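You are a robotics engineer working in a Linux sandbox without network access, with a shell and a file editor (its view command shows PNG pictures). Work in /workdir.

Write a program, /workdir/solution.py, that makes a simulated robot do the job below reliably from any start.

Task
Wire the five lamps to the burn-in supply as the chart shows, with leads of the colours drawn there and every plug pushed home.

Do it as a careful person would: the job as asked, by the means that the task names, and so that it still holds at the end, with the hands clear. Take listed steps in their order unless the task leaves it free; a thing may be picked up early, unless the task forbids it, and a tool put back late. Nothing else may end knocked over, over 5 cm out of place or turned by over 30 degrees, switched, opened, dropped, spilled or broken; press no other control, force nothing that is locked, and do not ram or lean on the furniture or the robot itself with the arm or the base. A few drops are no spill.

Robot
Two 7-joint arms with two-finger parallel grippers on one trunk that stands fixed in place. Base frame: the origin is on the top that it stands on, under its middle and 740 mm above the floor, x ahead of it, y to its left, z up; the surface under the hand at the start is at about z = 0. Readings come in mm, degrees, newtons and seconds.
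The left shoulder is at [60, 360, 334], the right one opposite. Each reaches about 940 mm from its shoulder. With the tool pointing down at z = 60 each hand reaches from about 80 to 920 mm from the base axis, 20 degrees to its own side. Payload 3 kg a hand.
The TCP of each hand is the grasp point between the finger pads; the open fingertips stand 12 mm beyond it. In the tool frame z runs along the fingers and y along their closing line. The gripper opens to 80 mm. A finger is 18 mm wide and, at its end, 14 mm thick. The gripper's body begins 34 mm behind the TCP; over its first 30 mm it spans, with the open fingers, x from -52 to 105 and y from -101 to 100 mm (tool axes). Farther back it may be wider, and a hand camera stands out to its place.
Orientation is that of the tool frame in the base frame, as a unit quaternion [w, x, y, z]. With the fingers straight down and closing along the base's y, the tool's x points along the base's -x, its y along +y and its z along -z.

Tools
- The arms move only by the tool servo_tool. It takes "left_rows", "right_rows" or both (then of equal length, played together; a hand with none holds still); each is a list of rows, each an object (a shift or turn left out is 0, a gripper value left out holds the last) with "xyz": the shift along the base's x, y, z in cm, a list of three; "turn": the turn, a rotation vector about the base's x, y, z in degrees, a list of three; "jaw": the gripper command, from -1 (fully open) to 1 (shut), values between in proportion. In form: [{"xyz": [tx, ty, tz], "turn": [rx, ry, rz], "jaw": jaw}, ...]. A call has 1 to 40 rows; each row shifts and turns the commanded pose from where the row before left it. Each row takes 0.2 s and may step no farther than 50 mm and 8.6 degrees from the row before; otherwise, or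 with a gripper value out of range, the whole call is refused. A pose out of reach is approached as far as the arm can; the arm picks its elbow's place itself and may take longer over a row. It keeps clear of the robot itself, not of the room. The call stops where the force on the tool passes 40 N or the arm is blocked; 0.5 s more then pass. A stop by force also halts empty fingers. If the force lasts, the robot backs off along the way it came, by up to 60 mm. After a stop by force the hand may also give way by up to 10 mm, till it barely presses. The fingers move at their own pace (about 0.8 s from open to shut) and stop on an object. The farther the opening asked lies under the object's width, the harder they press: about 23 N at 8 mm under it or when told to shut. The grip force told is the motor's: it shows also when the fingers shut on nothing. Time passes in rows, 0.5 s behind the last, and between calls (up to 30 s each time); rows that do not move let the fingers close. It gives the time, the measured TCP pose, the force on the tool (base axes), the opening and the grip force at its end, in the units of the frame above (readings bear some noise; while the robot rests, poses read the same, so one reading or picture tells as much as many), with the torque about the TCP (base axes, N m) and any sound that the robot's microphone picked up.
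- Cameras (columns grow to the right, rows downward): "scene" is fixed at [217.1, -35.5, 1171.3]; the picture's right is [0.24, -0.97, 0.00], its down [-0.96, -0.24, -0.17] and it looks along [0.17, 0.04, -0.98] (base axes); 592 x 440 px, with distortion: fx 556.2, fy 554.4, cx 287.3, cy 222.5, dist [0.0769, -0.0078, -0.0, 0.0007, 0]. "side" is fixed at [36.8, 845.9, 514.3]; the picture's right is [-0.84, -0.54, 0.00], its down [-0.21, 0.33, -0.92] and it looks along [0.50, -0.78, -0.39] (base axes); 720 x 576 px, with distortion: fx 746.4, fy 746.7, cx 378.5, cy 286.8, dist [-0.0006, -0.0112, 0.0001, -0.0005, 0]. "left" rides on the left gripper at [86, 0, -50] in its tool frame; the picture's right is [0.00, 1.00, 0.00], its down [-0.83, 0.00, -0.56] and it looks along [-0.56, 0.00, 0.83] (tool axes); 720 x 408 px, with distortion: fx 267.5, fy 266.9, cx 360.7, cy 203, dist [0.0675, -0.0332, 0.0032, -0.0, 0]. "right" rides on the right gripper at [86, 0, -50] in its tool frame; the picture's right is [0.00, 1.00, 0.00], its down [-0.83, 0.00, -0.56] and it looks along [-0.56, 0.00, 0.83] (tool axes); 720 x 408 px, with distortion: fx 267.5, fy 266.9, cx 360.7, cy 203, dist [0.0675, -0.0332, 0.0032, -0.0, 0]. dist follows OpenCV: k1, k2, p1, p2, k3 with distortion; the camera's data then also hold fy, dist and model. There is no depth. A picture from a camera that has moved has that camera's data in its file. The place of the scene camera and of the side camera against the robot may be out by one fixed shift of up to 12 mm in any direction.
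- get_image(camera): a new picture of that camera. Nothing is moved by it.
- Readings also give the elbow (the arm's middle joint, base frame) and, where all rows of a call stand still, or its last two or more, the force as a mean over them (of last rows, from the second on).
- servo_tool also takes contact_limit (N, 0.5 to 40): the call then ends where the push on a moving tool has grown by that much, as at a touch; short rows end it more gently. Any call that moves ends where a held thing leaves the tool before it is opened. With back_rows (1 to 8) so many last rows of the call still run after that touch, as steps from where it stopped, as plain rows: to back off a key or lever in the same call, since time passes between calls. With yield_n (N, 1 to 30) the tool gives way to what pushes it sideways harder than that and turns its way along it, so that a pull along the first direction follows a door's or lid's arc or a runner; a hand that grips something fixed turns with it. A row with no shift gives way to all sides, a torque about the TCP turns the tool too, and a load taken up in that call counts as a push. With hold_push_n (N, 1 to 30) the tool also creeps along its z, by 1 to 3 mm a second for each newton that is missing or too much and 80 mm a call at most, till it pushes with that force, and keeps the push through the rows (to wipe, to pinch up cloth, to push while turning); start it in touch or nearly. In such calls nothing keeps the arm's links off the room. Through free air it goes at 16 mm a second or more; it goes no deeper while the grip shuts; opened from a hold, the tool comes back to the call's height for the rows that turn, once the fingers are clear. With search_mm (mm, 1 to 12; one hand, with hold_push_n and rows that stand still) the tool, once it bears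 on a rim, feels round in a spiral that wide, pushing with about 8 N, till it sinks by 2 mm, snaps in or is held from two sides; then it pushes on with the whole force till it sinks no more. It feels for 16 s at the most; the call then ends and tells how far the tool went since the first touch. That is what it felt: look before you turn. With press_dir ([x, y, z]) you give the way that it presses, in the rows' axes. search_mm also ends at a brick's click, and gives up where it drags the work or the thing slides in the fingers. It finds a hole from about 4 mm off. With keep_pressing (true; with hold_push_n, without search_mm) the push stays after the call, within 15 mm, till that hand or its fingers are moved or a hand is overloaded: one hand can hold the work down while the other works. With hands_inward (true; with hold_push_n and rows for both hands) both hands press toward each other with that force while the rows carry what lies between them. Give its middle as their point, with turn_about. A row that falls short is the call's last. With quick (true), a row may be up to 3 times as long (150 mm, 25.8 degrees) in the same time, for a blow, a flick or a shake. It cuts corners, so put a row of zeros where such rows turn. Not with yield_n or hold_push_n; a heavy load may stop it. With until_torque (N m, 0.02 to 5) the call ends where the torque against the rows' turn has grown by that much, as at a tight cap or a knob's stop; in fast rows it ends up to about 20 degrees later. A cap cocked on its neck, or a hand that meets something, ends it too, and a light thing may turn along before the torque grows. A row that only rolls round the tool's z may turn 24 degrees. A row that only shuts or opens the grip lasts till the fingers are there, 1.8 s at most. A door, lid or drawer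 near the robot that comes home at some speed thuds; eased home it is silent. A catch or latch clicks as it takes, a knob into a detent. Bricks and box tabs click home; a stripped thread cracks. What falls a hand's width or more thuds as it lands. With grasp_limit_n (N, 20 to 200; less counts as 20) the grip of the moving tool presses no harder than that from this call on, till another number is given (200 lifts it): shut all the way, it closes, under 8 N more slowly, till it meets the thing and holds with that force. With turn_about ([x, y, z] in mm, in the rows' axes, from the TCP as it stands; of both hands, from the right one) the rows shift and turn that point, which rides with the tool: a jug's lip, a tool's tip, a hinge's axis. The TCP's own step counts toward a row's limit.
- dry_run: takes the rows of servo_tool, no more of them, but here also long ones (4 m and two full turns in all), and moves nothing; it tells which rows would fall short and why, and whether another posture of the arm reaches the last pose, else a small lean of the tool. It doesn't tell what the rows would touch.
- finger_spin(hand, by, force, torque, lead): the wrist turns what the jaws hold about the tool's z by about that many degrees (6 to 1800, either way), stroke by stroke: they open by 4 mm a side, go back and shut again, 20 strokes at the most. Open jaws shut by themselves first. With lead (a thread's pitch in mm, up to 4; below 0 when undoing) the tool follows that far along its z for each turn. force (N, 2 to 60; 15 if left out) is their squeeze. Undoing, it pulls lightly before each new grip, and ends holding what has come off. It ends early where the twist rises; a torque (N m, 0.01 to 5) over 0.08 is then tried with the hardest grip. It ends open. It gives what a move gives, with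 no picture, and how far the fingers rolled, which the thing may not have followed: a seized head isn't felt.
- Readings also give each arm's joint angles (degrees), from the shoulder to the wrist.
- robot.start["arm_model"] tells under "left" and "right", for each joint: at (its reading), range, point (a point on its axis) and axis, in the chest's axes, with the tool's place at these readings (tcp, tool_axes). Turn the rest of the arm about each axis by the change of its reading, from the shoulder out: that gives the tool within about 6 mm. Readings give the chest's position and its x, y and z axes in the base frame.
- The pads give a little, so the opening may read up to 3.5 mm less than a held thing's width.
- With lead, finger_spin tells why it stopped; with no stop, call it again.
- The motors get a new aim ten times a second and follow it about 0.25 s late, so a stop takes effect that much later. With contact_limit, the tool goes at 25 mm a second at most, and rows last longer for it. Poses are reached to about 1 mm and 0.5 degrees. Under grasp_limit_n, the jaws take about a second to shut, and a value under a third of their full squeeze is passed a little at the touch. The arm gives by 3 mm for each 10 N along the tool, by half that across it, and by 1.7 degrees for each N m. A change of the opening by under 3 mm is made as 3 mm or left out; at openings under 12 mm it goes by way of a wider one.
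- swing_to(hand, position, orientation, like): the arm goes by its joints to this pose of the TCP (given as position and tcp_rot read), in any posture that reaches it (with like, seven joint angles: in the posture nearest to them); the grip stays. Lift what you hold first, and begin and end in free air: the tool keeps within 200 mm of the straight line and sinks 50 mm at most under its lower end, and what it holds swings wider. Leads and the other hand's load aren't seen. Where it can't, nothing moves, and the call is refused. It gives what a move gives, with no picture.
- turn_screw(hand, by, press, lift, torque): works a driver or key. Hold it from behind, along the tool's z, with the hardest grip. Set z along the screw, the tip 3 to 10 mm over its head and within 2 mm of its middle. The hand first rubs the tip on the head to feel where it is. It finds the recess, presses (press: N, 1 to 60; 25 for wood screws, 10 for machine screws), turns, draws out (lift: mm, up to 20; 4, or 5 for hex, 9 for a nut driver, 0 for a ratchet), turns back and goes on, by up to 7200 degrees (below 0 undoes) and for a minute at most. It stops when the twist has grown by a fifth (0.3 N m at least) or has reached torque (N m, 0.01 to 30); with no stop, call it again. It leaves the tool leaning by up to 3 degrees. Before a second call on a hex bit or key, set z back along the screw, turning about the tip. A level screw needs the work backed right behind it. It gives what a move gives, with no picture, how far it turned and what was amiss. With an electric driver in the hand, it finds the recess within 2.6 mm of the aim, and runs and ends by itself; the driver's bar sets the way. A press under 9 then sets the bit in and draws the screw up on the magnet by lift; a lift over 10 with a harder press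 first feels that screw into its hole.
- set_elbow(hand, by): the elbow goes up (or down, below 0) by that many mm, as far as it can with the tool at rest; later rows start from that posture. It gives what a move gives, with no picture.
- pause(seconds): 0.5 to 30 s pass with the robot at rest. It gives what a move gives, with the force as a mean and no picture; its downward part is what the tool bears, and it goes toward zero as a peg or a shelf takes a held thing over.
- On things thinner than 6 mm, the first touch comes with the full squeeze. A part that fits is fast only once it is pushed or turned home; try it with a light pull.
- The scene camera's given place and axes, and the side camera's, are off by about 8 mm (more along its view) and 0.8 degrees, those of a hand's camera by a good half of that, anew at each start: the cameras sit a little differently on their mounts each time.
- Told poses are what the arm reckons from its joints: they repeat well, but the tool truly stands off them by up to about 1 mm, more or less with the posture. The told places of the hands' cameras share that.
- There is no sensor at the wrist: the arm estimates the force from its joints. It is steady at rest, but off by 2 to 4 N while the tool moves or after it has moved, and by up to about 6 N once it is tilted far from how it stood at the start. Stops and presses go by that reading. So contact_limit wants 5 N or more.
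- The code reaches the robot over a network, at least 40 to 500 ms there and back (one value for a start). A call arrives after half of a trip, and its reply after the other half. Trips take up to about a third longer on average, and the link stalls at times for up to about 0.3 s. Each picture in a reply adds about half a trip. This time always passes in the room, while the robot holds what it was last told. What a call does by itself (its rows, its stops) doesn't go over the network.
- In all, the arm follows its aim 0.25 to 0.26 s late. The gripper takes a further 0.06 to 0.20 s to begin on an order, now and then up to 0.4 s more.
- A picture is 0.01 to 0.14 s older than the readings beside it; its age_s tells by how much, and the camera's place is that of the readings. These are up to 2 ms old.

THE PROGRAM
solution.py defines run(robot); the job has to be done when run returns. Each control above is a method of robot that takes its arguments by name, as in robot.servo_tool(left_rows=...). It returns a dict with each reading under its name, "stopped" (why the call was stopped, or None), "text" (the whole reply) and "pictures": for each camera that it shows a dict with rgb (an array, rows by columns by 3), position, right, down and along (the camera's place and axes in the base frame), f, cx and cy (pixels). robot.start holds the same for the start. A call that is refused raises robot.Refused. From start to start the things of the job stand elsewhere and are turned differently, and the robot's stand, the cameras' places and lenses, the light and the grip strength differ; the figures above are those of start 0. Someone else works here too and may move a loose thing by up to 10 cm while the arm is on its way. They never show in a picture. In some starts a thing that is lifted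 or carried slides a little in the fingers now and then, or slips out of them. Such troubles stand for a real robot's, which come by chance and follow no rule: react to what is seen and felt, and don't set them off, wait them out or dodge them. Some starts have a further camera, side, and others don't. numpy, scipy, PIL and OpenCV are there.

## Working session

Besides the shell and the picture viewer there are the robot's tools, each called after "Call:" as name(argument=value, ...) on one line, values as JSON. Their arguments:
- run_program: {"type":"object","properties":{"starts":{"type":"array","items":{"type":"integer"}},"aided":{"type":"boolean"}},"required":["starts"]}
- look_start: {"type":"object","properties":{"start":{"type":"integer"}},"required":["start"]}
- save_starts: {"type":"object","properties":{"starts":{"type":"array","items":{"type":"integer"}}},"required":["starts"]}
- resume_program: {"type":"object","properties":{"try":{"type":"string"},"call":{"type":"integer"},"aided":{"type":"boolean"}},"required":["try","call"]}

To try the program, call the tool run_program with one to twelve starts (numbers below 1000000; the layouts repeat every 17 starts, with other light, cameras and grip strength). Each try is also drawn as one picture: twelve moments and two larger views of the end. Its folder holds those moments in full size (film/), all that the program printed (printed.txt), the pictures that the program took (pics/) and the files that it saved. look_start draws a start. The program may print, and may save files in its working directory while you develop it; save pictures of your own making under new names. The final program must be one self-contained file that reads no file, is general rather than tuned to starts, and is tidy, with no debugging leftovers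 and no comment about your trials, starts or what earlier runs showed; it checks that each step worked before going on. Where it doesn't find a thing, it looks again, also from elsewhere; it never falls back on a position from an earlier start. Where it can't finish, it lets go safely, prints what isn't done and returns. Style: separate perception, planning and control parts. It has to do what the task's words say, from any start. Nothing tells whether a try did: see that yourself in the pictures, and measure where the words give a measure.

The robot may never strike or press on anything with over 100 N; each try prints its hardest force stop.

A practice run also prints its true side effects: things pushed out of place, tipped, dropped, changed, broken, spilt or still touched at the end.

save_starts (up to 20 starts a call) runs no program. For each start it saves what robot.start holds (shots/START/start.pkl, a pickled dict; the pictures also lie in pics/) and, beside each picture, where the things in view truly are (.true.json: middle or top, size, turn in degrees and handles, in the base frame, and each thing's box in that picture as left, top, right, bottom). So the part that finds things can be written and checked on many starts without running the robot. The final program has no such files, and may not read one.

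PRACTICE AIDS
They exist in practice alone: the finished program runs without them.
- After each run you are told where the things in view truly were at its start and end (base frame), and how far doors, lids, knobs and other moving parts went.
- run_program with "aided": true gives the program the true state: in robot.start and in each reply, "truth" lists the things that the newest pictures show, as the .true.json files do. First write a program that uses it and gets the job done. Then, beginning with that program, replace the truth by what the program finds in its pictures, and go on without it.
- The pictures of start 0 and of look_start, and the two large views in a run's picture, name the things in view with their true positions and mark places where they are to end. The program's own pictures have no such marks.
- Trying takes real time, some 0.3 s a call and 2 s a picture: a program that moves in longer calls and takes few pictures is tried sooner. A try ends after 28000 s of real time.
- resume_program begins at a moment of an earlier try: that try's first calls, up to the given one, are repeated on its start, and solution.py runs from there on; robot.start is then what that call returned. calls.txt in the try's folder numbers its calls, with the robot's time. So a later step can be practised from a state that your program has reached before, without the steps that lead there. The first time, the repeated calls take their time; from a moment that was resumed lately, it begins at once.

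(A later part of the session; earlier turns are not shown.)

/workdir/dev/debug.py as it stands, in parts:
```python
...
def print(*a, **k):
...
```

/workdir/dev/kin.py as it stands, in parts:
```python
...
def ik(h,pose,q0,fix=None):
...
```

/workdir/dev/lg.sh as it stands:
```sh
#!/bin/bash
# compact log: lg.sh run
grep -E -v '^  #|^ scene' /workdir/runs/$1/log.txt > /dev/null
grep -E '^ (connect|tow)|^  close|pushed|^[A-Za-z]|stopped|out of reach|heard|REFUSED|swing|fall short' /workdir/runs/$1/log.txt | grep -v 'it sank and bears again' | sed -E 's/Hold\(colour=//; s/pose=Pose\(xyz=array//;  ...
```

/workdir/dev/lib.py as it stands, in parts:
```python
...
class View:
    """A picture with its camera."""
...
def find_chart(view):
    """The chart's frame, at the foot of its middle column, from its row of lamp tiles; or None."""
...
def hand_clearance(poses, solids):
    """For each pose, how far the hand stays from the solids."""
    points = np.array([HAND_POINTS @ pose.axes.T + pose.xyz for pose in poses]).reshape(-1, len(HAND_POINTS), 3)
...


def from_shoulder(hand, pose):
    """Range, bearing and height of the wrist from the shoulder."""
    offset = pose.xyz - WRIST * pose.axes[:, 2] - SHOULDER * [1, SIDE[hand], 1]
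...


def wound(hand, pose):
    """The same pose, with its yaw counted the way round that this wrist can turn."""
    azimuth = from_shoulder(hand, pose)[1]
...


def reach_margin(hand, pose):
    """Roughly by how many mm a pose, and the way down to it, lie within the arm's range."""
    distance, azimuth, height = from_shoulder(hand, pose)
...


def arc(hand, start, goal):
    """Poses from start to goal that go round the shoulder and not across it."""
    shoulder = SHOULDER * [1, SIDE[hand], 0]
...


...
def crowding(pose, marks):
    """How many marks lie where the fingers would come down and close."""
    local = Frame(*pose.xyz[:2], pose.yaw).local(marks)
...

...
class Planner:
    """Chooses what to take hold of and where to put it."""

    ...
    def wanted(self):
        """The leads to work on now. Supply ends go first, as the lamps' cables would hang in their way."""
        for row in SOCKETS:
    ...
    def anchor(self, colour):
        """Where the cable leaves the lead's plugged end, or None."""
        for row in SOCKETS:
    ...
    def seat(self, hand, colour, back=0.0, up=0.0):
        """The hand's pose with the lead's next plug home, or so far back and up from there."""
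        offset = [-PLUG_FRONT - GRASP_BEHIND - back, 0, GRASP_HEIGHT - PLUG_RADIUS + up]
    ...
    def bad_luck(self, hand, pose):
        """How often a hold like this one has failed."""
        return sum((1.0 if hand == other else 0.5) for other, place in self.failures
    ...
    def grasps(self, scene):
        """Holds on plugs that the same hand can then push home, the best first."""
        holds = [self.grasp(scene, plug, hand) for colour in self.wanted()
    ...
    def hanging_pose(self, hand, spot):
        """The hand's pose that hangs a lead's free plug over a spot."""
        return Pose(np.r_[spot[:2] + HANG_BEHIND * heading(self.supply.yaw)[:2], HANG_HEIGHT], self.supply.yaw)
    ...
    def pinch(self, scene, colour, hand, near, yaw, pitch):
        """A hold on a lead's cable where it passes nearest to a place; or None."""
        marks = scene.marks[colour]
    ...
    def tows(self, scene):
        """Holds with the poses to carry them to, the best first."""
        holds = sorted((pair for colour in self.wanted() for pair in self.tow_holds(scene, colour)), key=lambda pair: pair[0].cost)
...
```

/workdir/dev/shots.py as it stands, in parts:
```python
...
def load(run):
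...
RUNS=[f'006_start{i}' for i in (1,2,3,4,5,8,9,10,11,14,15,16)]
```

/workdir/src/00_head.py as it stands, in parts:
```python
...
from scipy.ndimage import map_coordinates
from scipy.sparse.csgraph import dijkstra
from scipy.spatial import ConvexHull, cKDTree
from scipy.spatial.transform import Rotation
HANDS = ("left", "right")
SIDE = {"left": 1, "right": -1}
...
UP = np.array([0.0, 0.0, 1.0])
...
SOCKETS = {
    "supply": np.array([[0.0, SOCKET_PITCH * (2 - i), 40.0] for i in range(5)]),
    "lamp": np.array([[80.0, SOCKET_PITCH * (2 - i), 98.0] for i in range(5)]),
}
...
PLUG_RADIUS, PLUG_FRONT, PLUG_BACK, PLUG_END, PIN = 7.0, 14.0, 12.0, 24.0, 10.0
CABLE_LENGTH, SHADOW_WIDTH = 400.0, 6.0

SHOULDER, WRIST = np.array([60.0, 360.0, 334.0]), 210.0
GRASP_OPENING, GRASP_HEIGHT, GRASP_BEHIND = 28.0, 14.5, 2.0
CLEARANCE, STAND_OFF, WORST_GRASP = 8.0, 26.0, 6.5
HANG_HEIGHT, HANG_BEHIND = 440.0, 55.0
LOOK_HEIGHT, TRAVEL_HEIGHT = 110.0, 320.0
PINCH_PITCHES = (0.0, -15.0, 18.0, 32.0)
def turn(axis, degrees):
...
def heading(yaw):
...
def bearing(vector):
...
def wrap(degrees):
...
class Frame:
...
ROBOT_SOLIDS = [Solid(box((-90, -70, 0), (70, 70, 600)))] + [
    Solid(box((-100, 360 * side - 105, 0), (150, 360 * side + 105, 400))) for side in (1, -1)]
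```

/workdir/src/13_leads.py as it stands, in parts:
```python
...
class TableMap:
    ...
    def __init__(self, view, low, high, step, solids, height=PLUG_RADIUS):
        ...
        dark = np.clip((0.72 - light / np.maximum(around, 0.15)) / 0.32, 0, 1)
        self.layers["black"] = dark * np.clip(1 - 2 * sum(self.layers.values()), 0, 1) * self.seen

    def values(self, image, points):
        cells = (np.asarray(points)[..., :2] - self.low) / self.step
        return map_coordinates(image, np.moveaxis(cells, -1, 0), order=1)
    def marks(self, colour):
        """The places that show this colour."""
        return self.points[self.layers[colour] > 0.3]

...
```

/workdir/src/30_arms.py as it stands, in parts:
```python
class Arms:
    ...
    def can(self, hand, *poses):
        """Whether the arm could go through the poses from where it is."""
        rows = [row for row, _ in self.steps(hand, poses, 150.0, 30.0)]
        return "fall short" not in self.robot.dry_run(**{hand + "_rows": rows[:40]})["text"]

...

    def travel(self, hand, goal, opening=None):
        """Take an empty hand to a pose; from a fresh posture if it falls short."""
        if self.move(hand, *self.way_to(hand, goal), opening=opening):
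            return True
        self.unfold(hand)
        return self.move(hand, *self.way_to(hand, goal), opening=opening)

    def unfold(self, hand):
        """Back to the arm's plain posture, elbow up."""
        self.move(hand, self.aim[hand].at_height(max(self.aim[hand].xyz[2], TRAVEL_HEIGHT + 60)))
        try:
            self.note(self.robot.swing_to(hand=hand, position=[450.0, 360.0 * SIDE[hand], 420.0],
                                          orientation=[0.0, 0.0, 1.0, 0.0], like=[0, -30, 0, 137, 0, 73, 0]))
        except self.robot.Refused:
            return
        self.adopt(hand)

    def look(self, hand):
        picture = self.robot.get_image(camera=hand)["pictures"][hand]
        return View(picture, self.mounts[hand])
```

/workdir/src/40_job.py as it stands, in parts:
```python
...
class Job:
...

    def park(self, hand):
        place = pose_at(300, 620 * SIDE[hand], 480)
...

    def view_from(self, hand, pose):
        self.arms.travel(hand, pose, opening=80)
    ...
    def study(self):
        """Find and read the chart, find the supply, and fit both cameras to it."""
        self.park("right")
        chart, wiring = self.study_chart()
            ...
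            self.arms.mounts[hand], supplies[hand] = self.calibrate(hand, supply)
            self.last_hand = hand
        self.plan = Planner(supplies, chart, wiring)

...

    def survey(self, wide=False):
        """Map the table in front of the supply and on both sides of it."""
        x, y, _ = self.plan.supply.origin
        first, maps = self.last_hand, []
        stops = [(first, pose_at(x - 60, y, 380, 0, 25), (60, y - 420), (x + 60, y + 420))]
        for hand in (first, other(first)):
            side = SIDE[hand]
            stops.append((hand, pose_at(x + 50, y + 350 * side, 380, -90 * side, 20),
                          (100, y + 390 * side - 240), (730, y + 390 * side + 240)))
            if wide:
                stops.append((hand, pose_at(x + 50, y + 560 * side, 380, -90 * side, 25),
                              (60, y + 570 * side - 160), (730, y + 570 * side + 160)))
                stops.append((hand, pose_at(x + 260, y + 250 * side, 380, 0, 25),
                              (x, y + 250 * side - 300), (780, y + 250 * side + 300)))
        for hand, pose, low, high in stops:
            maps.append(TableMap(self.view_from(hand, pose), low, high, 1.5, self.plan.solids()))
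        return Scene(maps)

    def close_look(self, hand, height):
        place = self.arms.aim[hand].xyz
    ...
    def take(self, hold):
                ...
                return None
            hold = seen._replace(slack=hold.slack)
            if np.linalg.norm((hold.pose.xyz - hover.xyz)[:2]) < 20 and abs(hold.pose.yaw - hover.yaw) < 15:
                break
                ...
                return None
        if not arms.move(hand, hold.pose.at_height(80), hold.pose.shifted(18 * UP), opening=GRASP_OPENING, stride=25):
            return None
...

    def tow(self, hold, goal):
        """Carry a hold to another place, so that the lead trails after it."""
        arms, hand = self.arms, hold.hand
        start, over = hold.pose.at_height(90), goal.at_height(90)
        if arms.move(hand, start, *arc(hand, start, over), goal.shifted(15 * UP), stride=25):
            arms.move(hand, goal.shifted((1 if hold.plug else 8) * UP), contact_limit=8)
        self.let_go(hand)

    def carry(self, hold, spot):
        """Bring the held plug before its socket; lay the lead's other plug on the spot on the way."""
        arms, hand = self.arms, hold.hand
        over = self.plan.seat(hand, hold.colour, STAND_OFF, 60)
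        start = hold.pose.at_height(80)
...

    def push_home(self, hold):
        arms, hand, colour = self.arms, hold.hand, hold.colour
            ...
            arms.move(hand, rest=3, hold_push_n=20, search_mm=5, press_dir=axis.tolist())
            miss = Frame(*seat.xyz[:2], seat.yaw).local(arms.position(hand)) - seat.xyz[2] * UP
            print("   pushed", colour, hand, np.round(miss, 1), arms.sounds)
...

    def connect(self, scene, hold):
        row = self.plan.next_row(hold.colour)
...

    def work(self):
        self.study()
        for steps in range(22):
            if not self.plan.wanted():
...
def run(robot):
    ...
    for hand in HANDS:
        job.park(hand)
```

View /workdir/v/a.png

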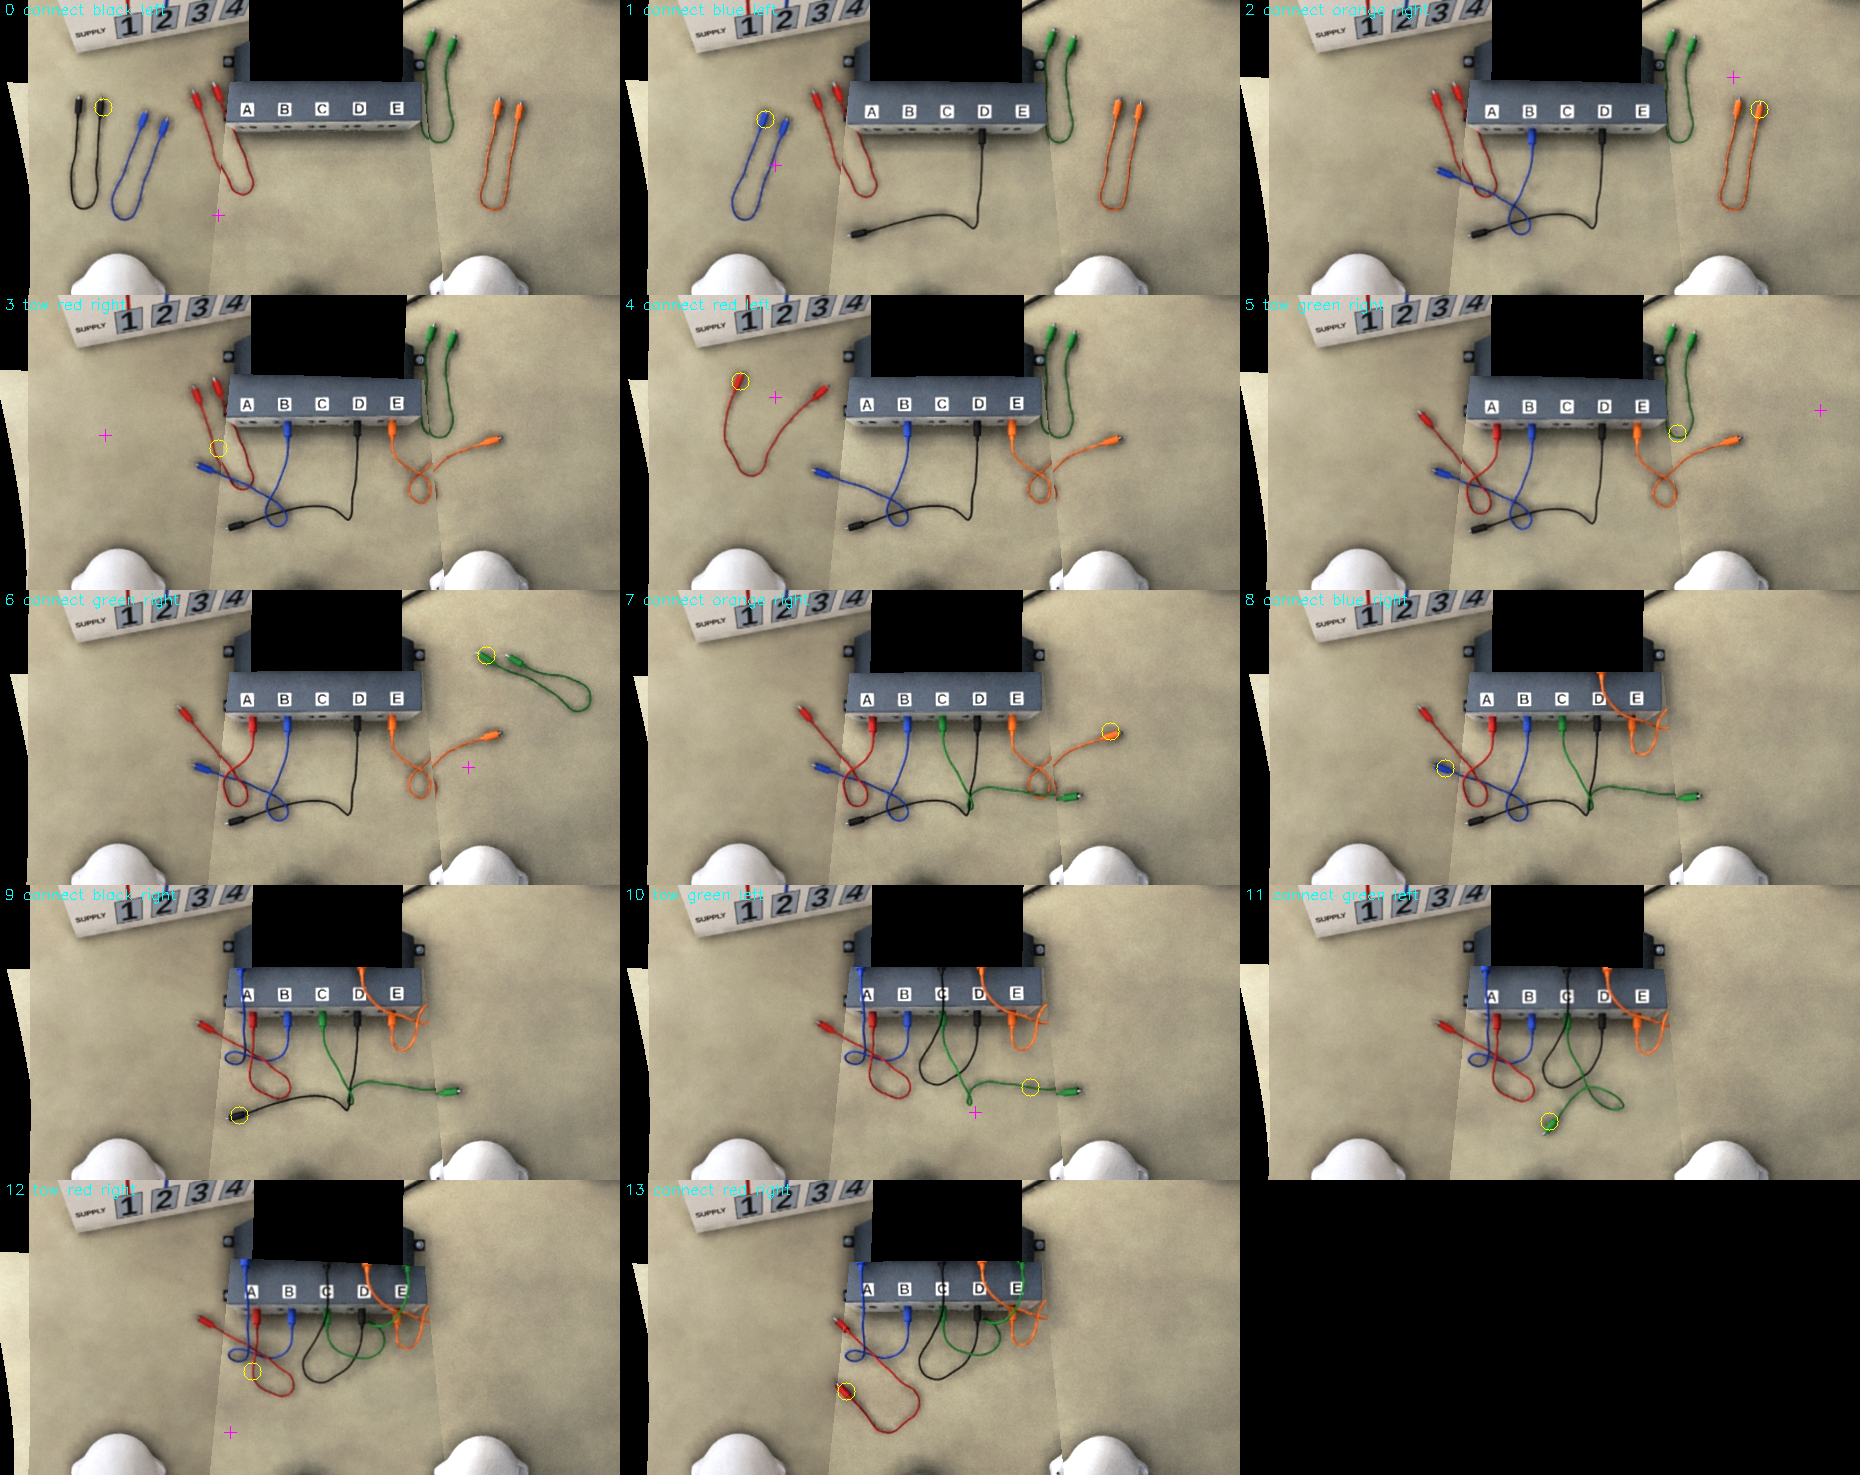

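```bash
cd /workdir
cat > src/14_scene.py <<'E'
class Scene:
    """The loose plugs and the cables that some maps show together."""

    def __init__(self, maps):
        self.maps, self.plugs = maps, []
        for plug in sorted((plug for table in maps for colour in COLOURS for plug in table.plugs(colour)),
                           key=lambda plug: -plug.score):
            if all(other.colour != plug.colour or np.linalg.norm(other.xyz - plug.xyz) > 12 for other in self.plugs):
                self.plugs.append(plug)
        self.marks = {colour: thinned(np.vstack([table.marks(colour) for table in maps])) for colour in COLOURS}
        coloured = cKDTree(np.vstack([self.marks[colour] for colour in COLOURS[:-1]]))
        self.marks["black"] = self.marks["black"][coloured.query(self.marks["black"])[0] > SHADOW_WIDTH]

    def plugs_of(self, colour):
        return [plug for plug in self.plugs if plug.colour == colour][:2]

    def others(self, colour):
        """The marks of all leads but this one."""
        return np.vstack([self.marks[other] for other in COLOURS if other != colour])

    def seen(self, points):
        return np.max([table.values(table.seen.astype(np.float32), points) for table in self.maps], axis=0) > 0.5

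    def strength(self, colour, points):
        return np.max([table.values(table.soft[colour], points) for table in self.maps], axis=0)

    def trace(self, colour, start, yaw):
        """Points along a cable, TRACE_STEP apart, followed straight on through crossings."""
        bends, ahead = np.arange(-36.0, 37.0, 4.0), np.arange(2.0, 25.0, 2.0)
        weights = np.exp(-ahead / 12) / np.exp(-ahead / 12).sum()
        path = [np.asarray(start, float)]
        while len(path) < CABLE_LENGTH / TRACE_STEP:
            ways = np.array([heading(yaw + bend) for bend in bends])
            support = self.strength(colour, path[-1] + ways[:, None] * ahead[:, None]) @ weights
            best = (support * (1 - (bends / 70) ** 2)).argmax()
            if support[best] < 0.1:
                break
            yaw += bends[best]
            path.append(path[-1] + TRACE_STEP * ways[best])
        return np.array(path)

    def cable_of(self, plug):
        return self.trace(plug.colour, plug.xyz - PLUG_END * heading(plug.yaw), plug.yaw + 180)

    def overlaid(self, plug):
        """For how many mm other coloured leads lie on top of a plug and its cable, or these are broken."""
        corners = np.vstack([plug.xyz + 10 * heading(plug.yaw), self.cable_of(plug)[:-1]])
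        if len(corners) < 2:
            return 0.0
        path = np.vstack([line(a, b, 1.0)[:-1] for a, b in zip(corners, corners[1:])])
        table = min(self.maps, key=lambda table: np.linalg.norm((table.eye - path.mean(axis=0))[:2]))
        layers = {colour: table.values(table.layers[colour], path) for colour in COLOURS}
        own = layers.pop(plug.colour)
        return float(((np.max(list(layers.values()), axis=0) > 0.5) & (own < 0.3)).sum())


def thinned(points, cell=2.0):
    return points[np.unique(np.round(points[:, :2] / cell), axis=0, return_index=True)[1]]


def line(start, end, pitch=12.0):
    return np.linspace(start, end, int(np.linalg.norm(end - start) / pitch) + 2)


E
python3 - <<'E'
s=open('src/13_leads.py').read()
s=s.replace("""0, 1) * self.seen

    def values""","""0, 1) * self.seen
        self.soft = {colour: cv2.GaussianBlur(layer, None, 1.5 / step) for colour, layer in self.layers.items()}

    def values""")
s=s.replace("self.layers[colour] > 0.3]",'self.layers[colour] > (0.65 if colour == "black" else 0.3)]')
open('src/13_leads.py','w').write(s)
s=open('src/00_head.py').read()
s=s.replace("CABLE_LENGTH, SHADOW_WIDTH = 400.0, 6.0","CABLE_LENGTH, SHADOW_WIDTH, TRACE_STEP = 400.0, 6.0, 6.0")
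s=s.replace("from scipy.sparse.csgraph import dijkstra\n","")
s=s.replace("CLEARANCE, STAND_OFF, WORST_GRASP = 8.0,","CLEARANCE, STAND_OFF, WORST_GRASP = 4.0,")
s=s.replace("(150, 360 * side + 105, 400)","(140, 360 * side + 100, 400)")
open('src/00_head.py','w').write(s)
E
cat > src/20_plan.py <<'E'
Hold = namedtuple("Hold", "colour hand pose opening cost plug")


def lattice(xs, ys, zs):
    return np.array([[x, y, z] for x in xs for y in ys for z in zs], float)


HAND_POINTS = np.vstack([
    lattice((-30, 0, 30), np.linspace(-101, 101, 11), (-34, -70, -135)),
    lattice((-52,), (-40, 0, 40), (-36, -70, -110)),
    lattice((55, 80, 105), (-18, 18), (-34, -70)),
    [70 * heading(yaw) - z * UP for yaw in range(0, 360, 45) for z in (170, 250)]])


def hand_clearance(poses, solids, opening=GRASP_OPENING):
    """For each pose, how far the hand stays from the solids."""
    half = opening / 2
    shape = np.vstack([HAND_POINTS, lattice((-9, 9), (-half - 14, -half, half, half + 14), (11, -8)),
                       lattice((-11, 11), (-half - 26, half + 26), (-22,))])
    points = np.array([shape @ pose.axes.T + pose.xyz for pose in poses]).reshape(-1, len(shape), 3)
    return np.min([solid.clearance(points).min(axis=1) for solid in solids], axis=0)


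def from_shoulder(hand, pose):
    """Range, bearing and height of the wrist from the shoulder."""
    offset = pose.xyz - WRIST * pose.axes[:, 2] - SHOULDER * [1, SIDE[hand], 1]
    return np.hypot(*offset[:2]), bearing(offset), offset[2]


def wound(hand, pose):
    """The same pose, with its yaw counted the way round that this wrist can turn."""
    azimuth = from_shoulder(hand, pose)[1]
    return pose._replace(yaw=azimuth + SIDE[hand] * (wrap(SIDE[hand] * (pose.yaw - azimuth) + 45) - 45))


def reach_margin(hand, pose):
    """Roughly by how many mm a pose, and the way down to it, lie within the arm's range."""
    distance, azimuth, height = from_shoulder(hand, pose)
    twist = SIDE[hand] * (wound(hand, pose).yaw - azimuth)
    folded = np.hypot(max(distance - 88, 0), max(height, 0)) - 192
    stretched = 700 - np.hypot(distance - 88, max(abs(height), 150))
    across = np.interp(distance, [450, 650], [85, 72]) + SIDE[hand] * azimuth
    return min(folded, distance - 200, stretched, 2 * (twist + 200), 2 * (105 - twist), 8 * across, 4 * (95 - abs(azimuth)))


def arc(hand, start, goal):
    """Poses from start to goal that go round the shoulder and not across it."""
    shoulder = SHOULDER * [1, SIDE[hand], 0]
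    first, last = (np.array([np.hypot(*(pose.xyz - shoulder)[:2]), bearing(pose.xyz - shoulder), pose.xyz[2],
                             pose.yaw, pose.pitch]) for pose in (start, goal))
    count = int(max(np.linalg.norm(goal.xyz - start.xyz) / 110, abs(goal.yaw - start.yaw) / 31)) + 1
    return [Pose(shoulder + distance * heading(azimuth) + z * UP, yaw, pitch)
            for distance, azimuth, z, yaw, pitch in np.linspace(first, last, count + 1)[1:]]


def crowding(pose, opening, marks):
    """How many marks lie where the fingers would come down and close."""
    local = Frame(*pose.xyz[:2], pose.yaw).local(marks)
    return int(((np.abs(local[:, 0]) < 13) & (np.abs(local[:, 1]) < opening / 2 + 16)).sum())


def grasp_pose(xyz, yaw):
    return Pose(np.r_[(xyz - GRASP_BEHIND * heading(yaw))[:2], GRASP_HEIGHT], yaw)


def pinch_pose(xyz, yaw, pitch):
    """The pose in which the fingers' lowest edge stands just over the table at a place."""
    tip = np.array([8.0 * np.sign(pitch), 0.0, 12.0])
    return Pose(np.r_[xyz[:2], 1.0] - Pose(xyz, yaw, pitch).axes @ tip, yaw, pitch)


def outline(plug):
    along = line(plug.xyz - PLUG_BACK * heading(plug.yaw), plug.xyz + 20 * heading(plug.yaw), 3.0)
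    return np.vstack([along + side * heading(plug.yaw + 90) for side in (-5, 5)])


def bend_side(scene, plug):
    """1 where the lead bends round to the plug's left, -1 where to its right."""
    local = Frame(*plug.xyz[:2], plug.yaw).local(scene.cable_of(plug))
    steps = np.diff(local[:, :2], axis=0)
    if len(steps) < 40:
        return np.sign(np.median(Frame(*plug.xyz[:2], plug.yaw).local(scene.marks[plug.colour])[:, 1]))
    return -np.sign(np.sum(wrap(np.diff([bearing(step) for step in steps]))[20:45]))


class Planner:
    """Chooses what to take hold of and where to put it."""

    def __init__(self, supplies, chart, wiring):
        self.supplies, self.wiring = supplies, wiring
        self.supply = supplies["left"]
        self.fixed = supply_solids(self.supply) + [chart_solid(chart)] + ROBOT_SOLIDS
        self.plugged = []
        self.failures = []

    def socket(self, colour, row):
        return SOCKETS[row][self.wiring[colour][row]]

    def solids(self):
        plugs = [self.supply.world(self.socket(*end) + box((-42, -9, -9), (0, 9, 9))) for end in self.plugged]
        return self.fixed + [Solid(corners) for corners in plugs]

    def next_row(self, colour):
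        return "lamp" if (colour, "supply") in self.plugged else "supply"

    def wanted(self):
        """The leads to work on now. Supply ends go first, as the lamps' cables would hang in their way."""
        for row in SOCKETS:
            colours = [colour for colour in COLOURS if (colour, row) not in self.plugged]
            if colours:
                return colours
        return []

    def anchor(self, colour):
        """Where the cable leaves the lead's plugged end, or None."""
        for row in SOCKETS:
            if (colour, row) in self.plugged:
                return self.supply.world(self.socket(colour, row) - [PLUG_FRONT + PLUG_END, 0, 0])
        return None

    def seat(self, hand, colour, back=0.0, up=0.0):
        """The hand's pose with the lead's next plug home, or so far back and up from there."""
        offset = [-PLUG_FRONT - GRASP_BEHIND - back, 0, GRASP_HEIGHT - PLUG_RADIUS + up]
        supply = self.supplies[hand]
        return Pose(supply.world(self.socket(colour, self.next_row(colour)) + offset), supply.yaw)

    def hands_for(self, colour):
        return [hand for hand in HANDS if reach_margin(hand, self.seat(hand, colour, STAND_OFF)) > 0]

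    def bad_luck(self, hand, pose):
        """How often a hold like this one has failed."""
        return sum((1.0 if hand == other else 0.5) for other, place in self.failures
                   if np.linalg.norm((place - pose.xyz)[:2]) < 15)

    def ease(self, poses, hands, opening=GRASP_OPENING):
        """For each pose, by roughly how many mm the best of the hands can take it."""
        reach = [max(reach_margin(hand, pose) for hand in hands) for pose in poses]
        return np.minimum(reach, hand_clearance(poses, self.solids(), opening) - CLEARANCE)

    def hold_at(self, scene, colour, hand, pose, opening, axis, plug=None):
        """A hold on what lies along an axis, with its cost; None where the hand has no room or no reach."""
        pose = wound(hand, pose)
        reach = reach_margin(hand, pose)
        bodies = [outline(other) for other in scene.plugs if other is not plug]
        if reach < 0 or any(crowding(pose, opening, body) for body in bodies):
            return None
        room = hand_clearance([pose], self.solids(), opening)[0] - CLEARANCE
        own = scene.marks[colour]
        own = own[np.abs(axis.local(own)[:, 1]) > 12]
        clutter = crowding(pose, opening, np.vstack([scene.others(colour), own]))
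        cost = min(clutter / 5, 3) + 3 * self.bad_luck(hand, pose) + max(0, 1 - reach / 50) + max(0, 0.5 - room / 20)
        return Hold(colour, hand, pose, opening, cost, plug) if room > 0 else None

    def grasp(self, scene, plug, hand):
        """The best hold on a plug, or None. Beside an obstacle, wide-open fingers draw the plug away as they shut."""
        holds = []
        for aside in (0, 8, -8, 16, -16, 25, -25):
            pose = grasp_pose(plug.xyz + aside * heading(plug.yaw + 90), plug.yaw)
            hold = self.hold_at(scene, plug.colour, hand, pose, GRASP_OPENING + 2 * abs(aside), Frame(*plug.xyz[:2], plug.yaw), plug)
            if hold:
                holds.append(hold._replace(cost=hold.cost + abs(aside) / 20 + 4 * (1 - plug.score)))
        return min(holds, key=lambda hold: hold.cost, default=None)

    def pinch(self, scene, colour, hand, near, yaw, pitch):
        """A hold on a lead's cable where it passes nearest to a place; or None."""
        marks = scene.marks[colour]
        gaps = np.linalg.norm((marks - near)[:, :2], axis=1)
        if not len(marks) or gaps.min() > 25:
            return None
        piece = marks[np.linalg.norm(marks - marks[gaps.argmin()], axis=1) < 12]
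        if len(piece) < 8:
            return None
        spread, axes = np.linalg.eigh(np.cov(piece[:, :2].T))
        yaw += wrap(2 * (bearing(axes[:, 1]) - yaw)) / 2
        middle = piece.mean(axis=0)
        hold = self.hold_at(scene, colour, hand, pinch_pose(middle, yaw, pitch), GRASP_OPENING, Frame(*middle[:2], yaw))
        return hold and hold._replace(cost=1.3 * hold.cost + 1 + abs(pitch) / 25 + 4 * max(0, spread[0] / spread[1] - 0.15))

    def grasps(self, scene):
        """Holds on plugs that the same hand can then push home, the best first."""
        wanted, holds = self.wanted(), []
        laid = [colour for colour, _ in self.plugged if colour in wanted]
        for colour in wanted:
            for plug in scene.plugs_of(colour)[:1 if colour in laid else 2]:
                delay = min(scene.overlaid(plug) / 5, 2)
                if colour in laid:
                    delay += 0.7 * laid[::-1].index(colour)
                elif bend_side(scene, plug) * self.socket(colour, "supply")[1] < 0:
                    delay += 1
                options = [self.grasp(scene, plug, hand) for hand in self.hands_for(colour)]
                holds += [(hold.cost + delay, hold) for hold in options if hold and hold.cost < WORST_GRASP]
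        return [hold for _, hold in sorted(holds, key=lambda pair: pair[0])]

    def over_obstacle(self, points, margin):
        return any((solid.clearance(points * [1, 1, 0] + PLUG_RADIUS * UP) < margin).any() for solid in self.fixed)

    def hanging_pose(self, spot):
        """The hand's pose that hangs a lead's free plug over a spot."""
        return Pose(np.r_[spot[:2] + HANG_BEHIND * heading(self.supply.yaw)[:2], HANG_HEIGHT], self.supply.yaw)

    def parking(self, scene, hold):
        """Spots on which to lay the free plug of a lead whose other one goes to the supply, the best first.

        The cable is laid nearly taut, as a slack one curls up and draws the plug back.
        """
        socket = self.socket(hold.colour, "supply") * [0, 1, 0] + PLUG_RADIUS * UP
        tail, front = self.supply.world(socket + [[-38, 0, 0], [-120, 0, 0]])
        marks, side = cKDTree(scene.others(hold.colour)), bend_side(scene, hold.plug)
        plugs = cKDTree(np.array([plug.xyz for plug in scene.plugs if plug.colour != hold.colour]).reshape(-1, 3))
        ranked = []
        for angle, length in product(np.arange(60.0, 301.0, 5.0), (340.0, 290.0, 240.0)):
            spot = tail + length * heading(self.supply.yaw + angle)
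            if reach_margin(hold.hand, self.hanging_pose(spot)) < 0 or self.over_obstacle(line(spot, front), 20):
                continue
            way = heading(bearing(spot - front))
            landings = [grasp_pose(spot - short * way, bearing(way)) for short in (15, 45, 80)]
            ease = np.minimum(self.ease(landings, HANDS), 40)
            room = np.minimum(marks.query([pose.xyz for pose in landings])[0], 60)
            lane = min(plugs.query(line(spot, front))[0].min(), 50)
            natural = side * np.sin(np.radians(angle)) > 0
            ranked.append((2 * ease.mean() + room.mean() + lane + 30 * natural + 0.5 * length, spot))
        return [spot for _, spot in sorted(ranked, key=lambda pair: -pair[0])]

    def carry_way(self, hold, spot):
        """Poses that bring a held plug over its socket, laying the other one on the spot, if any, on the way."""
        hand, over = hold.hand, self.seat(hold.hand, hold.colour, STAND_OFF, 60)
        if spot is None:
            top = hold.pose.at_height(130)
            return [top, *arc(hand, top, over)]
        top, hanging = hold.pose.at_height(HANG_HEIGHT), self.hanging_pose(spot)
        down = hanging.at_height(HANG_HEIGHT - 80)
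        return [top, *arc(hand, top, hanging), down, *arc(hand, down, over)]

    def connections(self, scene):
        """Holds, each with the spot for the lead's other plug or None, the best first."""
        for hold in self.grasps(scene):
            spots = self.parking(scene, hold)[:4] if self.anchor(hold.colour) is None else []
            for spot in spots or [None]:
                if hand_clearance(self.carry_way(hold, spot), self.fixed).min() > 0:
                    yield hold, spot

    def tow_holds(self, scene, colour):
        """Holds by which a lead can be moved, each with the loose plug that it draws along and the cable between."""
        anchor = self.anchor(colour)
        plugs = scene.plugs_of(colour)[:2 if anchor is None else 1]
        found = [(self.grasp(scene, plug, hand), plug, 0.0) for plug in plugs for hand in HANDS]
        places = [(place, plug, PLUG_END + index * TRACE_STEP) for plug in plugs for index, place in enumerate(scene.cable_of(plug))]
        if anchor is not None and not plugs:
            lost = Plug(colour, self.seat("left", colour).xyz * [1, 1, 0], self.supply.yaw, 0.0)
            cable = scene.trace(colour, anchor * [1, 1, 0], self.supply.yaw + 180)
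            places = [(place, lost, CABLE_LENGTH - index * TRACE_STEP) for index, place in enumerate(cable)]
        for place, plug, slack in places[::2]:
            if 45 < slack < 250:
                found += [(self.pinch(scene, colour, hand, place, yaw, pitch), plug, slack)
                          for hand, yaw, pitch in product(HANDS, (0.0, 180.0), PINCH_PITCHES)]
        return [(hold, plug, slack) for hold, plug, slack in found if hold and hold.cost < WORST_GRASP]

    def tow_way(self, hold, goal):
        top = hold.pose.shifted(TOW_LIFT * UP)
        return [top, *arc(hold.hand, top, goal.shifted(TOW_LIFT * UP)), goal.shifted(15 * UP)]

    def tow_goal(self, scene, hold, plug, slack):
        """The pose to which a hold is to be carried so that the plug can then be grasped, and its worth; or None."""
        anchor, start, hand = self.anchor(hold.colour), hold.pose, hold.hand
        marks, ranked = cKDTree(scene.others(hold.colour)), []
        for angle, length in product(range(0, 360, 15), (70, 120, 180, 250, 330)):
            shift = length * heading(angle)
            goal = start.shifted(shift)
            if (reach_margin(hand, goal) < 10 or abs(wound(hand, goal).yaw - goal.yaw) > 1 or not scene.seen(goal.xyz[None])
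                    or self.over_obstacle(line(start.xyz, goal.xyz)[2:], 5)
                    or anchor is not None and np.linalg.norm(goal.xyz - anchor) > CABLE_LENGTH - slack - 50):
                continue
            behind = (plug.xyz - goal.xyz) * [1, 1, 0]
            carried = grasp_pose(plug.xyz + shift, plug.yaw)
            trailed = grasp_pose(goal.xyz + behind * min(1, 0.9 * slack / np.linalg.norm(behind)), bearing(behind))
            landings = [carried] * int(slack < 150) + [trailed] * int(slack > 70)
            ease = self.ease(landings, self.hands_for(hold.colour)).min()
            if ease > -20 and hand_clearance(self.tow_way(hold, goal), self.solids()).min() > 0:
                room = marks.query([pose.xyz for pose in landings])[0].min()
                crossed = (marks.query(line(start.xyz, goal.xyz))[0] < 15).sum()
                ranked.append((2 * min(ease, 45) + min(room, 50) - 3 * crossed - 0.1 * length, goal))
        return max(ranked, key=lambda pair: pair[0], default=None)

    def tows(self, scene):
        """Holds with the poses to carry them to, the best first."""
        holds = [entry for colour in self.wanted() for entry in self.tow_holds(scene, colour)]
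        holds.sort(key=lambda entry: entry[0].cost + entry[2] / 150)
        for first in range(0, min(len(holds), 80), 16):
            ranked = [(self.tow_goal(scene, *entry), entry[0]) for entry in holds[first:first + 16]]
            ranked = [(best[0] - 20 * hold.cost, hold, best[1]) for best, hold in ranked if best]
            for _, hold, goal in sorted(ranked, key=lambda entry: -entry[0]):
                yield hold, goal


E
sed -i 's/^HANG_HEIGHT, HANG_BEHIND = 440.0, 55.0/HANG_HEIGHT, HANG_BEHIND, TOW_LIFT = 440.0, 55.0, 60.0/' src/00_head.py
python3 - <<'E'
s=open('src/30_arms.py').read()
a=s.index('    def travel'); b=s.index('    def look')
s=s[:a]+'''    def travel(self, hand, goal, opening=None):
        """Take an empty hand to a pose; from a fresh posture if it falls short."""
        if self.move(hand, *self.way_to(hand, goal), opening=opening):
            return True
        self.park(hand)
        return self.move(hand, *self.way_to(hand, goal), opening=opening)

    def park(self, hand):
        """Swing an arm out to its own side, elbow up."""
        side = SIDE[hand]
        place = Pose(np.array([170.0, 770.0 * side, 560.0]), 30.0 * side)
        if np.linalg.norm(self.aim[hand].xyz - place.xyz) < 10:
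            return
        if self.aim[hand].xyz[2] < TRAVEL_HEIGHT + 10:
            self.move(hand, self.aim[hand].at_height(TRAVEL_HEIGHT + 20))
        x, y, z, w = Rotation.from_matrix(place.axes).as_quat()
        try:
            self.note(self.robot.swing_to(hand=hand, position=place.xyz.tolist(), orientation=[w, x, y, z],
                                          like=[-75, -25, 0, 110, 0, 95, -45]))
            self.adopt(hand)
        except self.robot.Refused:
            self.move(hand, *self.way_to(hand, place))

'''+s[b:]
s=s.replace('''        rows = [row for row, _ in self.steps(hand, poses, 150.0, 30.0)]
        return "fall short" not in self.robot.dry_run(**{hand + "_rows": rows[:40]})["text"]''','''        steps = self.steps(hand, poses, 150.0, 32.0)[:40]
        try:
            return "fall short" not in self.robot.dry_run(**{hand + "_rows": [row for row, _ in steps]})["text"]
        except self.robot.Refused:
            return True''')
open('src/30_arms.py','w').write(s)

s=open('src/40_job.py').read()
a=s.index('    def park'); b=s.index('    def view_from')
s=s[:a]+s[b:]
s=s.replace("self.park(","self.arms.park(").replace("job.park(","job.arms.park(")
a=s.index('    def survey'); b=s.index('    def close_look')
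s=s[:a]+'''    def survey(self, wide=False):
        """Map the table in front of the supply and on both sides of it."""
        x, y, _ = self.plan.supply.origin
        maps = []
        for hand in (self.last_hand, other(self.last_hand)):
            side = SIDE[hand]
            stops = [(pose_at(x - 60, y, 380, 0, 25), (60, y - 420), (x + 60, y + 420))] if not maps else []
            stops.append((pose_at(x + 50, y + 350 * side, 380, -90 * side, 20),
                          (100, y + 390 * side - 240), (730, y + 390 * side + 240)))
            if wide:
                stops.append((pose_at(x + 260, y + 250 * side, 380, 0, 25),
                              (x, y + 250 * side - 300), (780, y + 250 * side + 300)))
                stops.append((pose_at(x + 50, y + 560 * side, 380, -90 * side, 25),
                              (60, y + 570 * side - 160), (730, y + 570 * side + 160)))
            maps += [TableMap(self.view_from(hand, pose), low, high, 1.5, self.plan.solids()) for pose, low, high in stops]
            self.arms.park(hand)
        return Scene(maps)

'''+s[b:]
s=s.replace('''        self.arms.park(other(hand))
        self.last_hand = hand
        if not arms.travel''','''        self.last_hand = hand
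        if not arms.travel''')
s=s.replace("            hold = seen._replace(slack=hold.slack)\n","            hold = seen\n")
s=s.replace("np.linalg.norm((hold.pose.xyz - hover.xyz)[:2]) < 20","np.linalg.norm((hold.pose.xyz - hover.xyz)[:2]) < 30")
s=s.replace("opening=GRASP_OPENING, stride=25","opening=hold.opening, stride=25")
a=s.index('    def tow('); b=s.index('    def push_home')
s=s[:a]+'''    def tow(self, hold, goal):
        """Carry a hold to another place, so that the lead trails after it."""
        print(" tow", hold, goal)
        taken = self.take(hold)
        self.plan.failures.append((hold.hand, hold.pose.xyz))
        if taken:
            goal = taken.pose.shifted(goal.xyz - hold.pose.xyz)
            if self.arms.move(hold.hand, *self.plan.tow_way(taken, goal), stride=25):
                self.arms.move(hold.hand, goal.shifted((1 if hold.plug else 4) * UP), contact_limit=8)
            self.let_go(hold.hand)

'''+s[b:]
s=s.replace('''            miss = Frame''','''            if "snap" not in arms.sounds and (arms.position(hand) - seat.xyz) @ axis > -6:
                arms.move(hand, rest=6, hold_push_n=25, press_dir=axis.tolist())
                print("   pushed again")
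            miss = Frame''')
a=s.index('    def connect'); b=s.index('    def work')
s=s[:a]+'''    def connect(self, hold, spot):
        row = self.plan.next_row(hold.colour)
        print(" connect", hold, row, spot)
        taken = self.take(hold)
        if not taken:
            self.plan.failures.append((hold.hand, hold.pose.xyz))
            return
        self.arms.look(hold.hand)
        carried = self.arms.move(hold.hand, *self.plan.carry_way(taken, spot), stride=22) and self.holds(hold.hand, taken)
        if carried and self.push_home(taken):
            self.plan.plugged.append((hold.colour, row))
        else:
            print("FAILED", hold.colour, row)
        self.let_go(hold.hand)

    def can_do(self, hold, way):
        return self.arms.can(hold.hand, *self.arms.way_to(hold.hand, hold.pose), *way)

    def step(self):
        plan = self.plan
        for wide in (False, True):
            scene = self.survey(wide)
            print(" scene", [(p.colour, *np.round(p.xyz[:2]).tolist(), round(p.yaw), round(p.score, 2), scene.overlaid(p), len(scene.cable_of(p))) for p in scene.plugs])
            for hold, spot in plan.connections(scene):
                if self.can_do(hold, [*plan.carry_way(hold, spot), plan.seat(hold.hand, hold.colour, STAND_OFF)]):
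                    return self.connect(hold, spot)
            if wide or any(scene.plugs_of(colour) for colour in plan.wanted()):
                for hold, goal in plan.tows(scene):
                    if self.can_do(hold, plan.tow_way(hold, goal)):
                        return self.tow(hold, goal)
        raise GiveUp("no way was found to take the remaining plugs")

'''+s[b:]
s=s.replace("range(22)","range(18)")
open('src/40_job.py','w').write(s)
E
dev/build.sh dev/debug.py; cd dev; python3 - <<'E'
from kin import *
for h in HANDS:
    print(np.round(ik(h,Pose(np.array([170.,770*SIDE[h],560]),30*SIDE[h]),[-75,-25,0,110,0,95,-45],(2,0))[0]))
from shots import *; import time
cal=pickle.load(open('cal.pkl','rb'))
W={'red':dict(lamp=1,supply=0),'orange':dict(lamp=3,supply=4),'green':dict(lamp=4,supply=2),'blue':dict(lamp=0,supply=1),'black':dict(lamp=2,supply=3)}
np.set_printoptions(precision=0,suppress=True)
for r in RUNS:
    L=load(r); m=cal[r][0]; S=Frame(*cal[r][1][:2],cal[r][2]); C=find_chart(View(L[0]['pic'],m['left']))
    P=Planner({'left':S,'right':S},C,W); t=time.time()
    sc=Scene([TableMap(View(L[k]['pic'],m[L[k]['cam']]),(100,360*SIDE[L[k]['cam']]-380),(700,360*SIDE[L[k]['cam']]+380),1.5,P.solids()) for k in (1,2)])
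    print(r,[(p.colour[:3],len(sc.cable_of(p)),int(sc.overlaid(p)),int(bend_side(sc,p))) for c in COLOURS for p in sorted(sc.plugs_of(c),key=lambda p:-p.xyz[1])])
    G=P.grasps(sc); print('    ',{c:min([(round(float(h.cost),1),h.opening) for h in G if h.colour==c],default=None) for c in COLOURS},round(time.time()-t,1))
E
```

```text
[-75. -22.   0. 108.   0.  94. -45.]
[-75. -22.  -0. 108.  -0.  94. -45.]
006_start1 [('red', 58, 0, -1), ('red', 2, 0, 1), ('ora', 67, 0, -1), ('ora', 67, 0, 1), ('gre', 2, 0, -1), ('gre', 39, 0, -1), ('blu', 67, 0, -1), ('blu', 67, 0, 1), ('bla', 67, 0, -1), ('bla', 67, 0, 1)]
     {'red': None, 'orange': (0.5, 28.0), 'green': None, 'blue': (0.5, 28.0), 'black': (0.5, 28.0)} 1.2
006_start2 [('red', 67, 10, -1), ('red', 67, 10, 1), ('ora', 67, 0, -1), ('ora', 67, 0, 1), ('gre', 67, 7, -1), ('gre', 67, 8, 1), ('blu', 67, 6, -1), ('blu', 67, 8, 1), ('bla', 67, 0, -1), ('bla', 67, 0, 1)]
     {'red': None, 'orange': (0.6, 28.0), 'green': (4.6, 44.0), 'blue': (0.5, 28.0), 'black': (0.4, 28.0)} 1.2
006_start3 [('red', 67, 0, -1), ('red', 67, 0, 1), ('ora', 67, 0, -1), ('ora', 67, 0, 1), ('gre', 67, 0, -1), ('gre', 67, 0, 1), ('blu', 67, 11, -1), ('blu', 67, 10, 1), ('bla', 67, 18, -1), ('bla', 67, 17, 1)]
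     {'red': (1.7, 60.0), 'orange': (0.5, 28.0), 'green': (4.4, 60.0), 'blue': (0.5, 28.0), 'black': (0.6, 28.0)} 1.1
006_start4 [('red', 26, 0, -1), ('red', 29, 0, 1), ('ora', 67, 5, -1), ('ora', 67, 6, 1), ('gre', 67, 7, -1), ('gre', 67, 10, 1), ('blu', 67, 0, -1), ('blu', 67, 0, 1), ('bla', 67, 0, -1), ('bla', 67, 0, 1)]
     {'red': None, 'orange': (0.6, 28.0), 'green': None, 'blue': (0.4, 28.0), 'black': (0.5, 28.0)} 1.1
006_start5 [('red', 67, 0, -1), ('red', 67, 0, 1), ('ora', 67, 0, -1), ('ora', 67, 0, 1), ('gre', 67, 0, -1), ('gre', 67, 0, 1), ('blu', 67, 0, -1), ('blu', 67, 0, 1), ('bla', 67, 0, -1), ('bla', 67, 0, 1)]
     {'red': (4.5, 60.0), 'orange': (0.6, 28.0), 'green': None, 'blue': (0.4, 28.0), 'black': (0.5, 28.0)} 1.4
006_start8 [('red', 28, 0, -1), ('red', 33, 0, 1), ('ora', 67, 0, -1), ('ora', 67, 0, 1), ('gre', 5, 0, -1), ('gre', 36, 0, 1), ('blu', 67, 0, -1), ('blu', 67, 0, 1), ('bla', 67, 0, -1), ('bla', 67, 0, 1)]
     {'red': (4.1, 44.0), 'orange': (0.6, 28.0), 'green': (0.5, 28.0), 'blue': (0.4, 28.0), 'black': (0.9, 28.0)} 1.1
006_start9 [('red', 67, 0, -1), ('red', 67, 0, 1), ('ora', 67, 0, -1), ('ora', 67, 0, 1), ('gre', 67, 0, 1), ('gre', 67, 0, -1), ('blu', 67, 0, -1), ('blu', 67, 0, 1), ('bla', 67, 0, -1), ('bla', 67, 0, 1)]
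     {'red': None, 'orange': None, 'green': (0.3, 28.0), 'blue': (0.4, 28.0), 'black': (0.9, 28.0)} 1.3
006_start10 [('red', 67, 0, -1), ('red', 67, 0, 1), ('ora', 67, 0, -1), ('ora', 67, 0, 1), ('gre', 23, 0, -1), ('gre', 19, 0, 1), ('blu', 67, 0, -1), ('blu', 67, 0, 1), ('bla', 36, 0, -1), ('bla', 22, 0, 1)]
     {'red': (0.4, 28.0), 'orange': (4.0, 28.0), 'green': (0.4, 28.0), 'blue': (3.6, 28.0), 'black': (0.5, 28.0)} 1.0
006_start11 [('red', 67, 5, -1), ('red', 67, 7, 1), ('ora', 67, 5, -1), ('ora', 67, 4, 1), ('gre', 10, 0, -1), ('gre', 67, 0, 1), ('blu', 19, 14, -1), ('blu', 20, 7, 1), ('bla', 67, 0, -1), ('bla', 67, 0, 1)]
     {'red': (4.3, 44.0), 'orange': (0.6, 28.0), 'green': (3.8, 28.0), 'blue': (3.8, 28.0), 'black': (0.4, 28.0)} 1.1
006_start14 [('red', 67, 16, -1), ('red', 67, 12, 1), ('ora', 67, 0, -1), ('ora', 67, 0, 1), ('gre', 31, 0, -1), ('gre', 32, 0, 1), ('blu', 49, 0, -1), ('blu', 11, 0, 1), ('bla', 67, 7, -1), ('bla', 67, 7, 1)]
     {'red': (5.0, 60.0), 'orange': (0.6, 28.0), 'green': (0.4, 28.0), 'blue': (0.9, 28.0), 'black': (0.4, 28.0)} 1.0
006_start15 [('red', 67, 8, -1), ('red', 67, 9, 1), ('ora', 67, 15, -1), ('ora', 67, 16, 1), ('gre', 67, 9, -1), ('gre', 67, 10, 1), ('blu', 67, 9, -1), ('blu', 67, 9, 1), ('bla', 67, 0, -1), ('bla', 67, 0, 1)]
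     {'red': None, 'orange': None, 'green': (0.3, 28.0), 'blue': (0.4, 28.0), 'black': (0.4, 28.0)} 1.3
006_start16 [('red', 67, 6, -1), ('red', 67, 5, 1), ('ora', 67, 17, -1), ('ora', 67, 15, 1), ('gre', 5, 0, -1), ('gre', 36, 0, -1), ('blu', 67, 10, -1), ('blu', 67, 8, 1), ('bla', 67, 0, -1), ('bla', 67, 0, 1)]
     {'red': None, 'orange': (1.4, 44.0), 'green': (1.6, 60.0), 'blue': (0.4, 28.0), 'black': (0.5, 28.0)} 1.1
```

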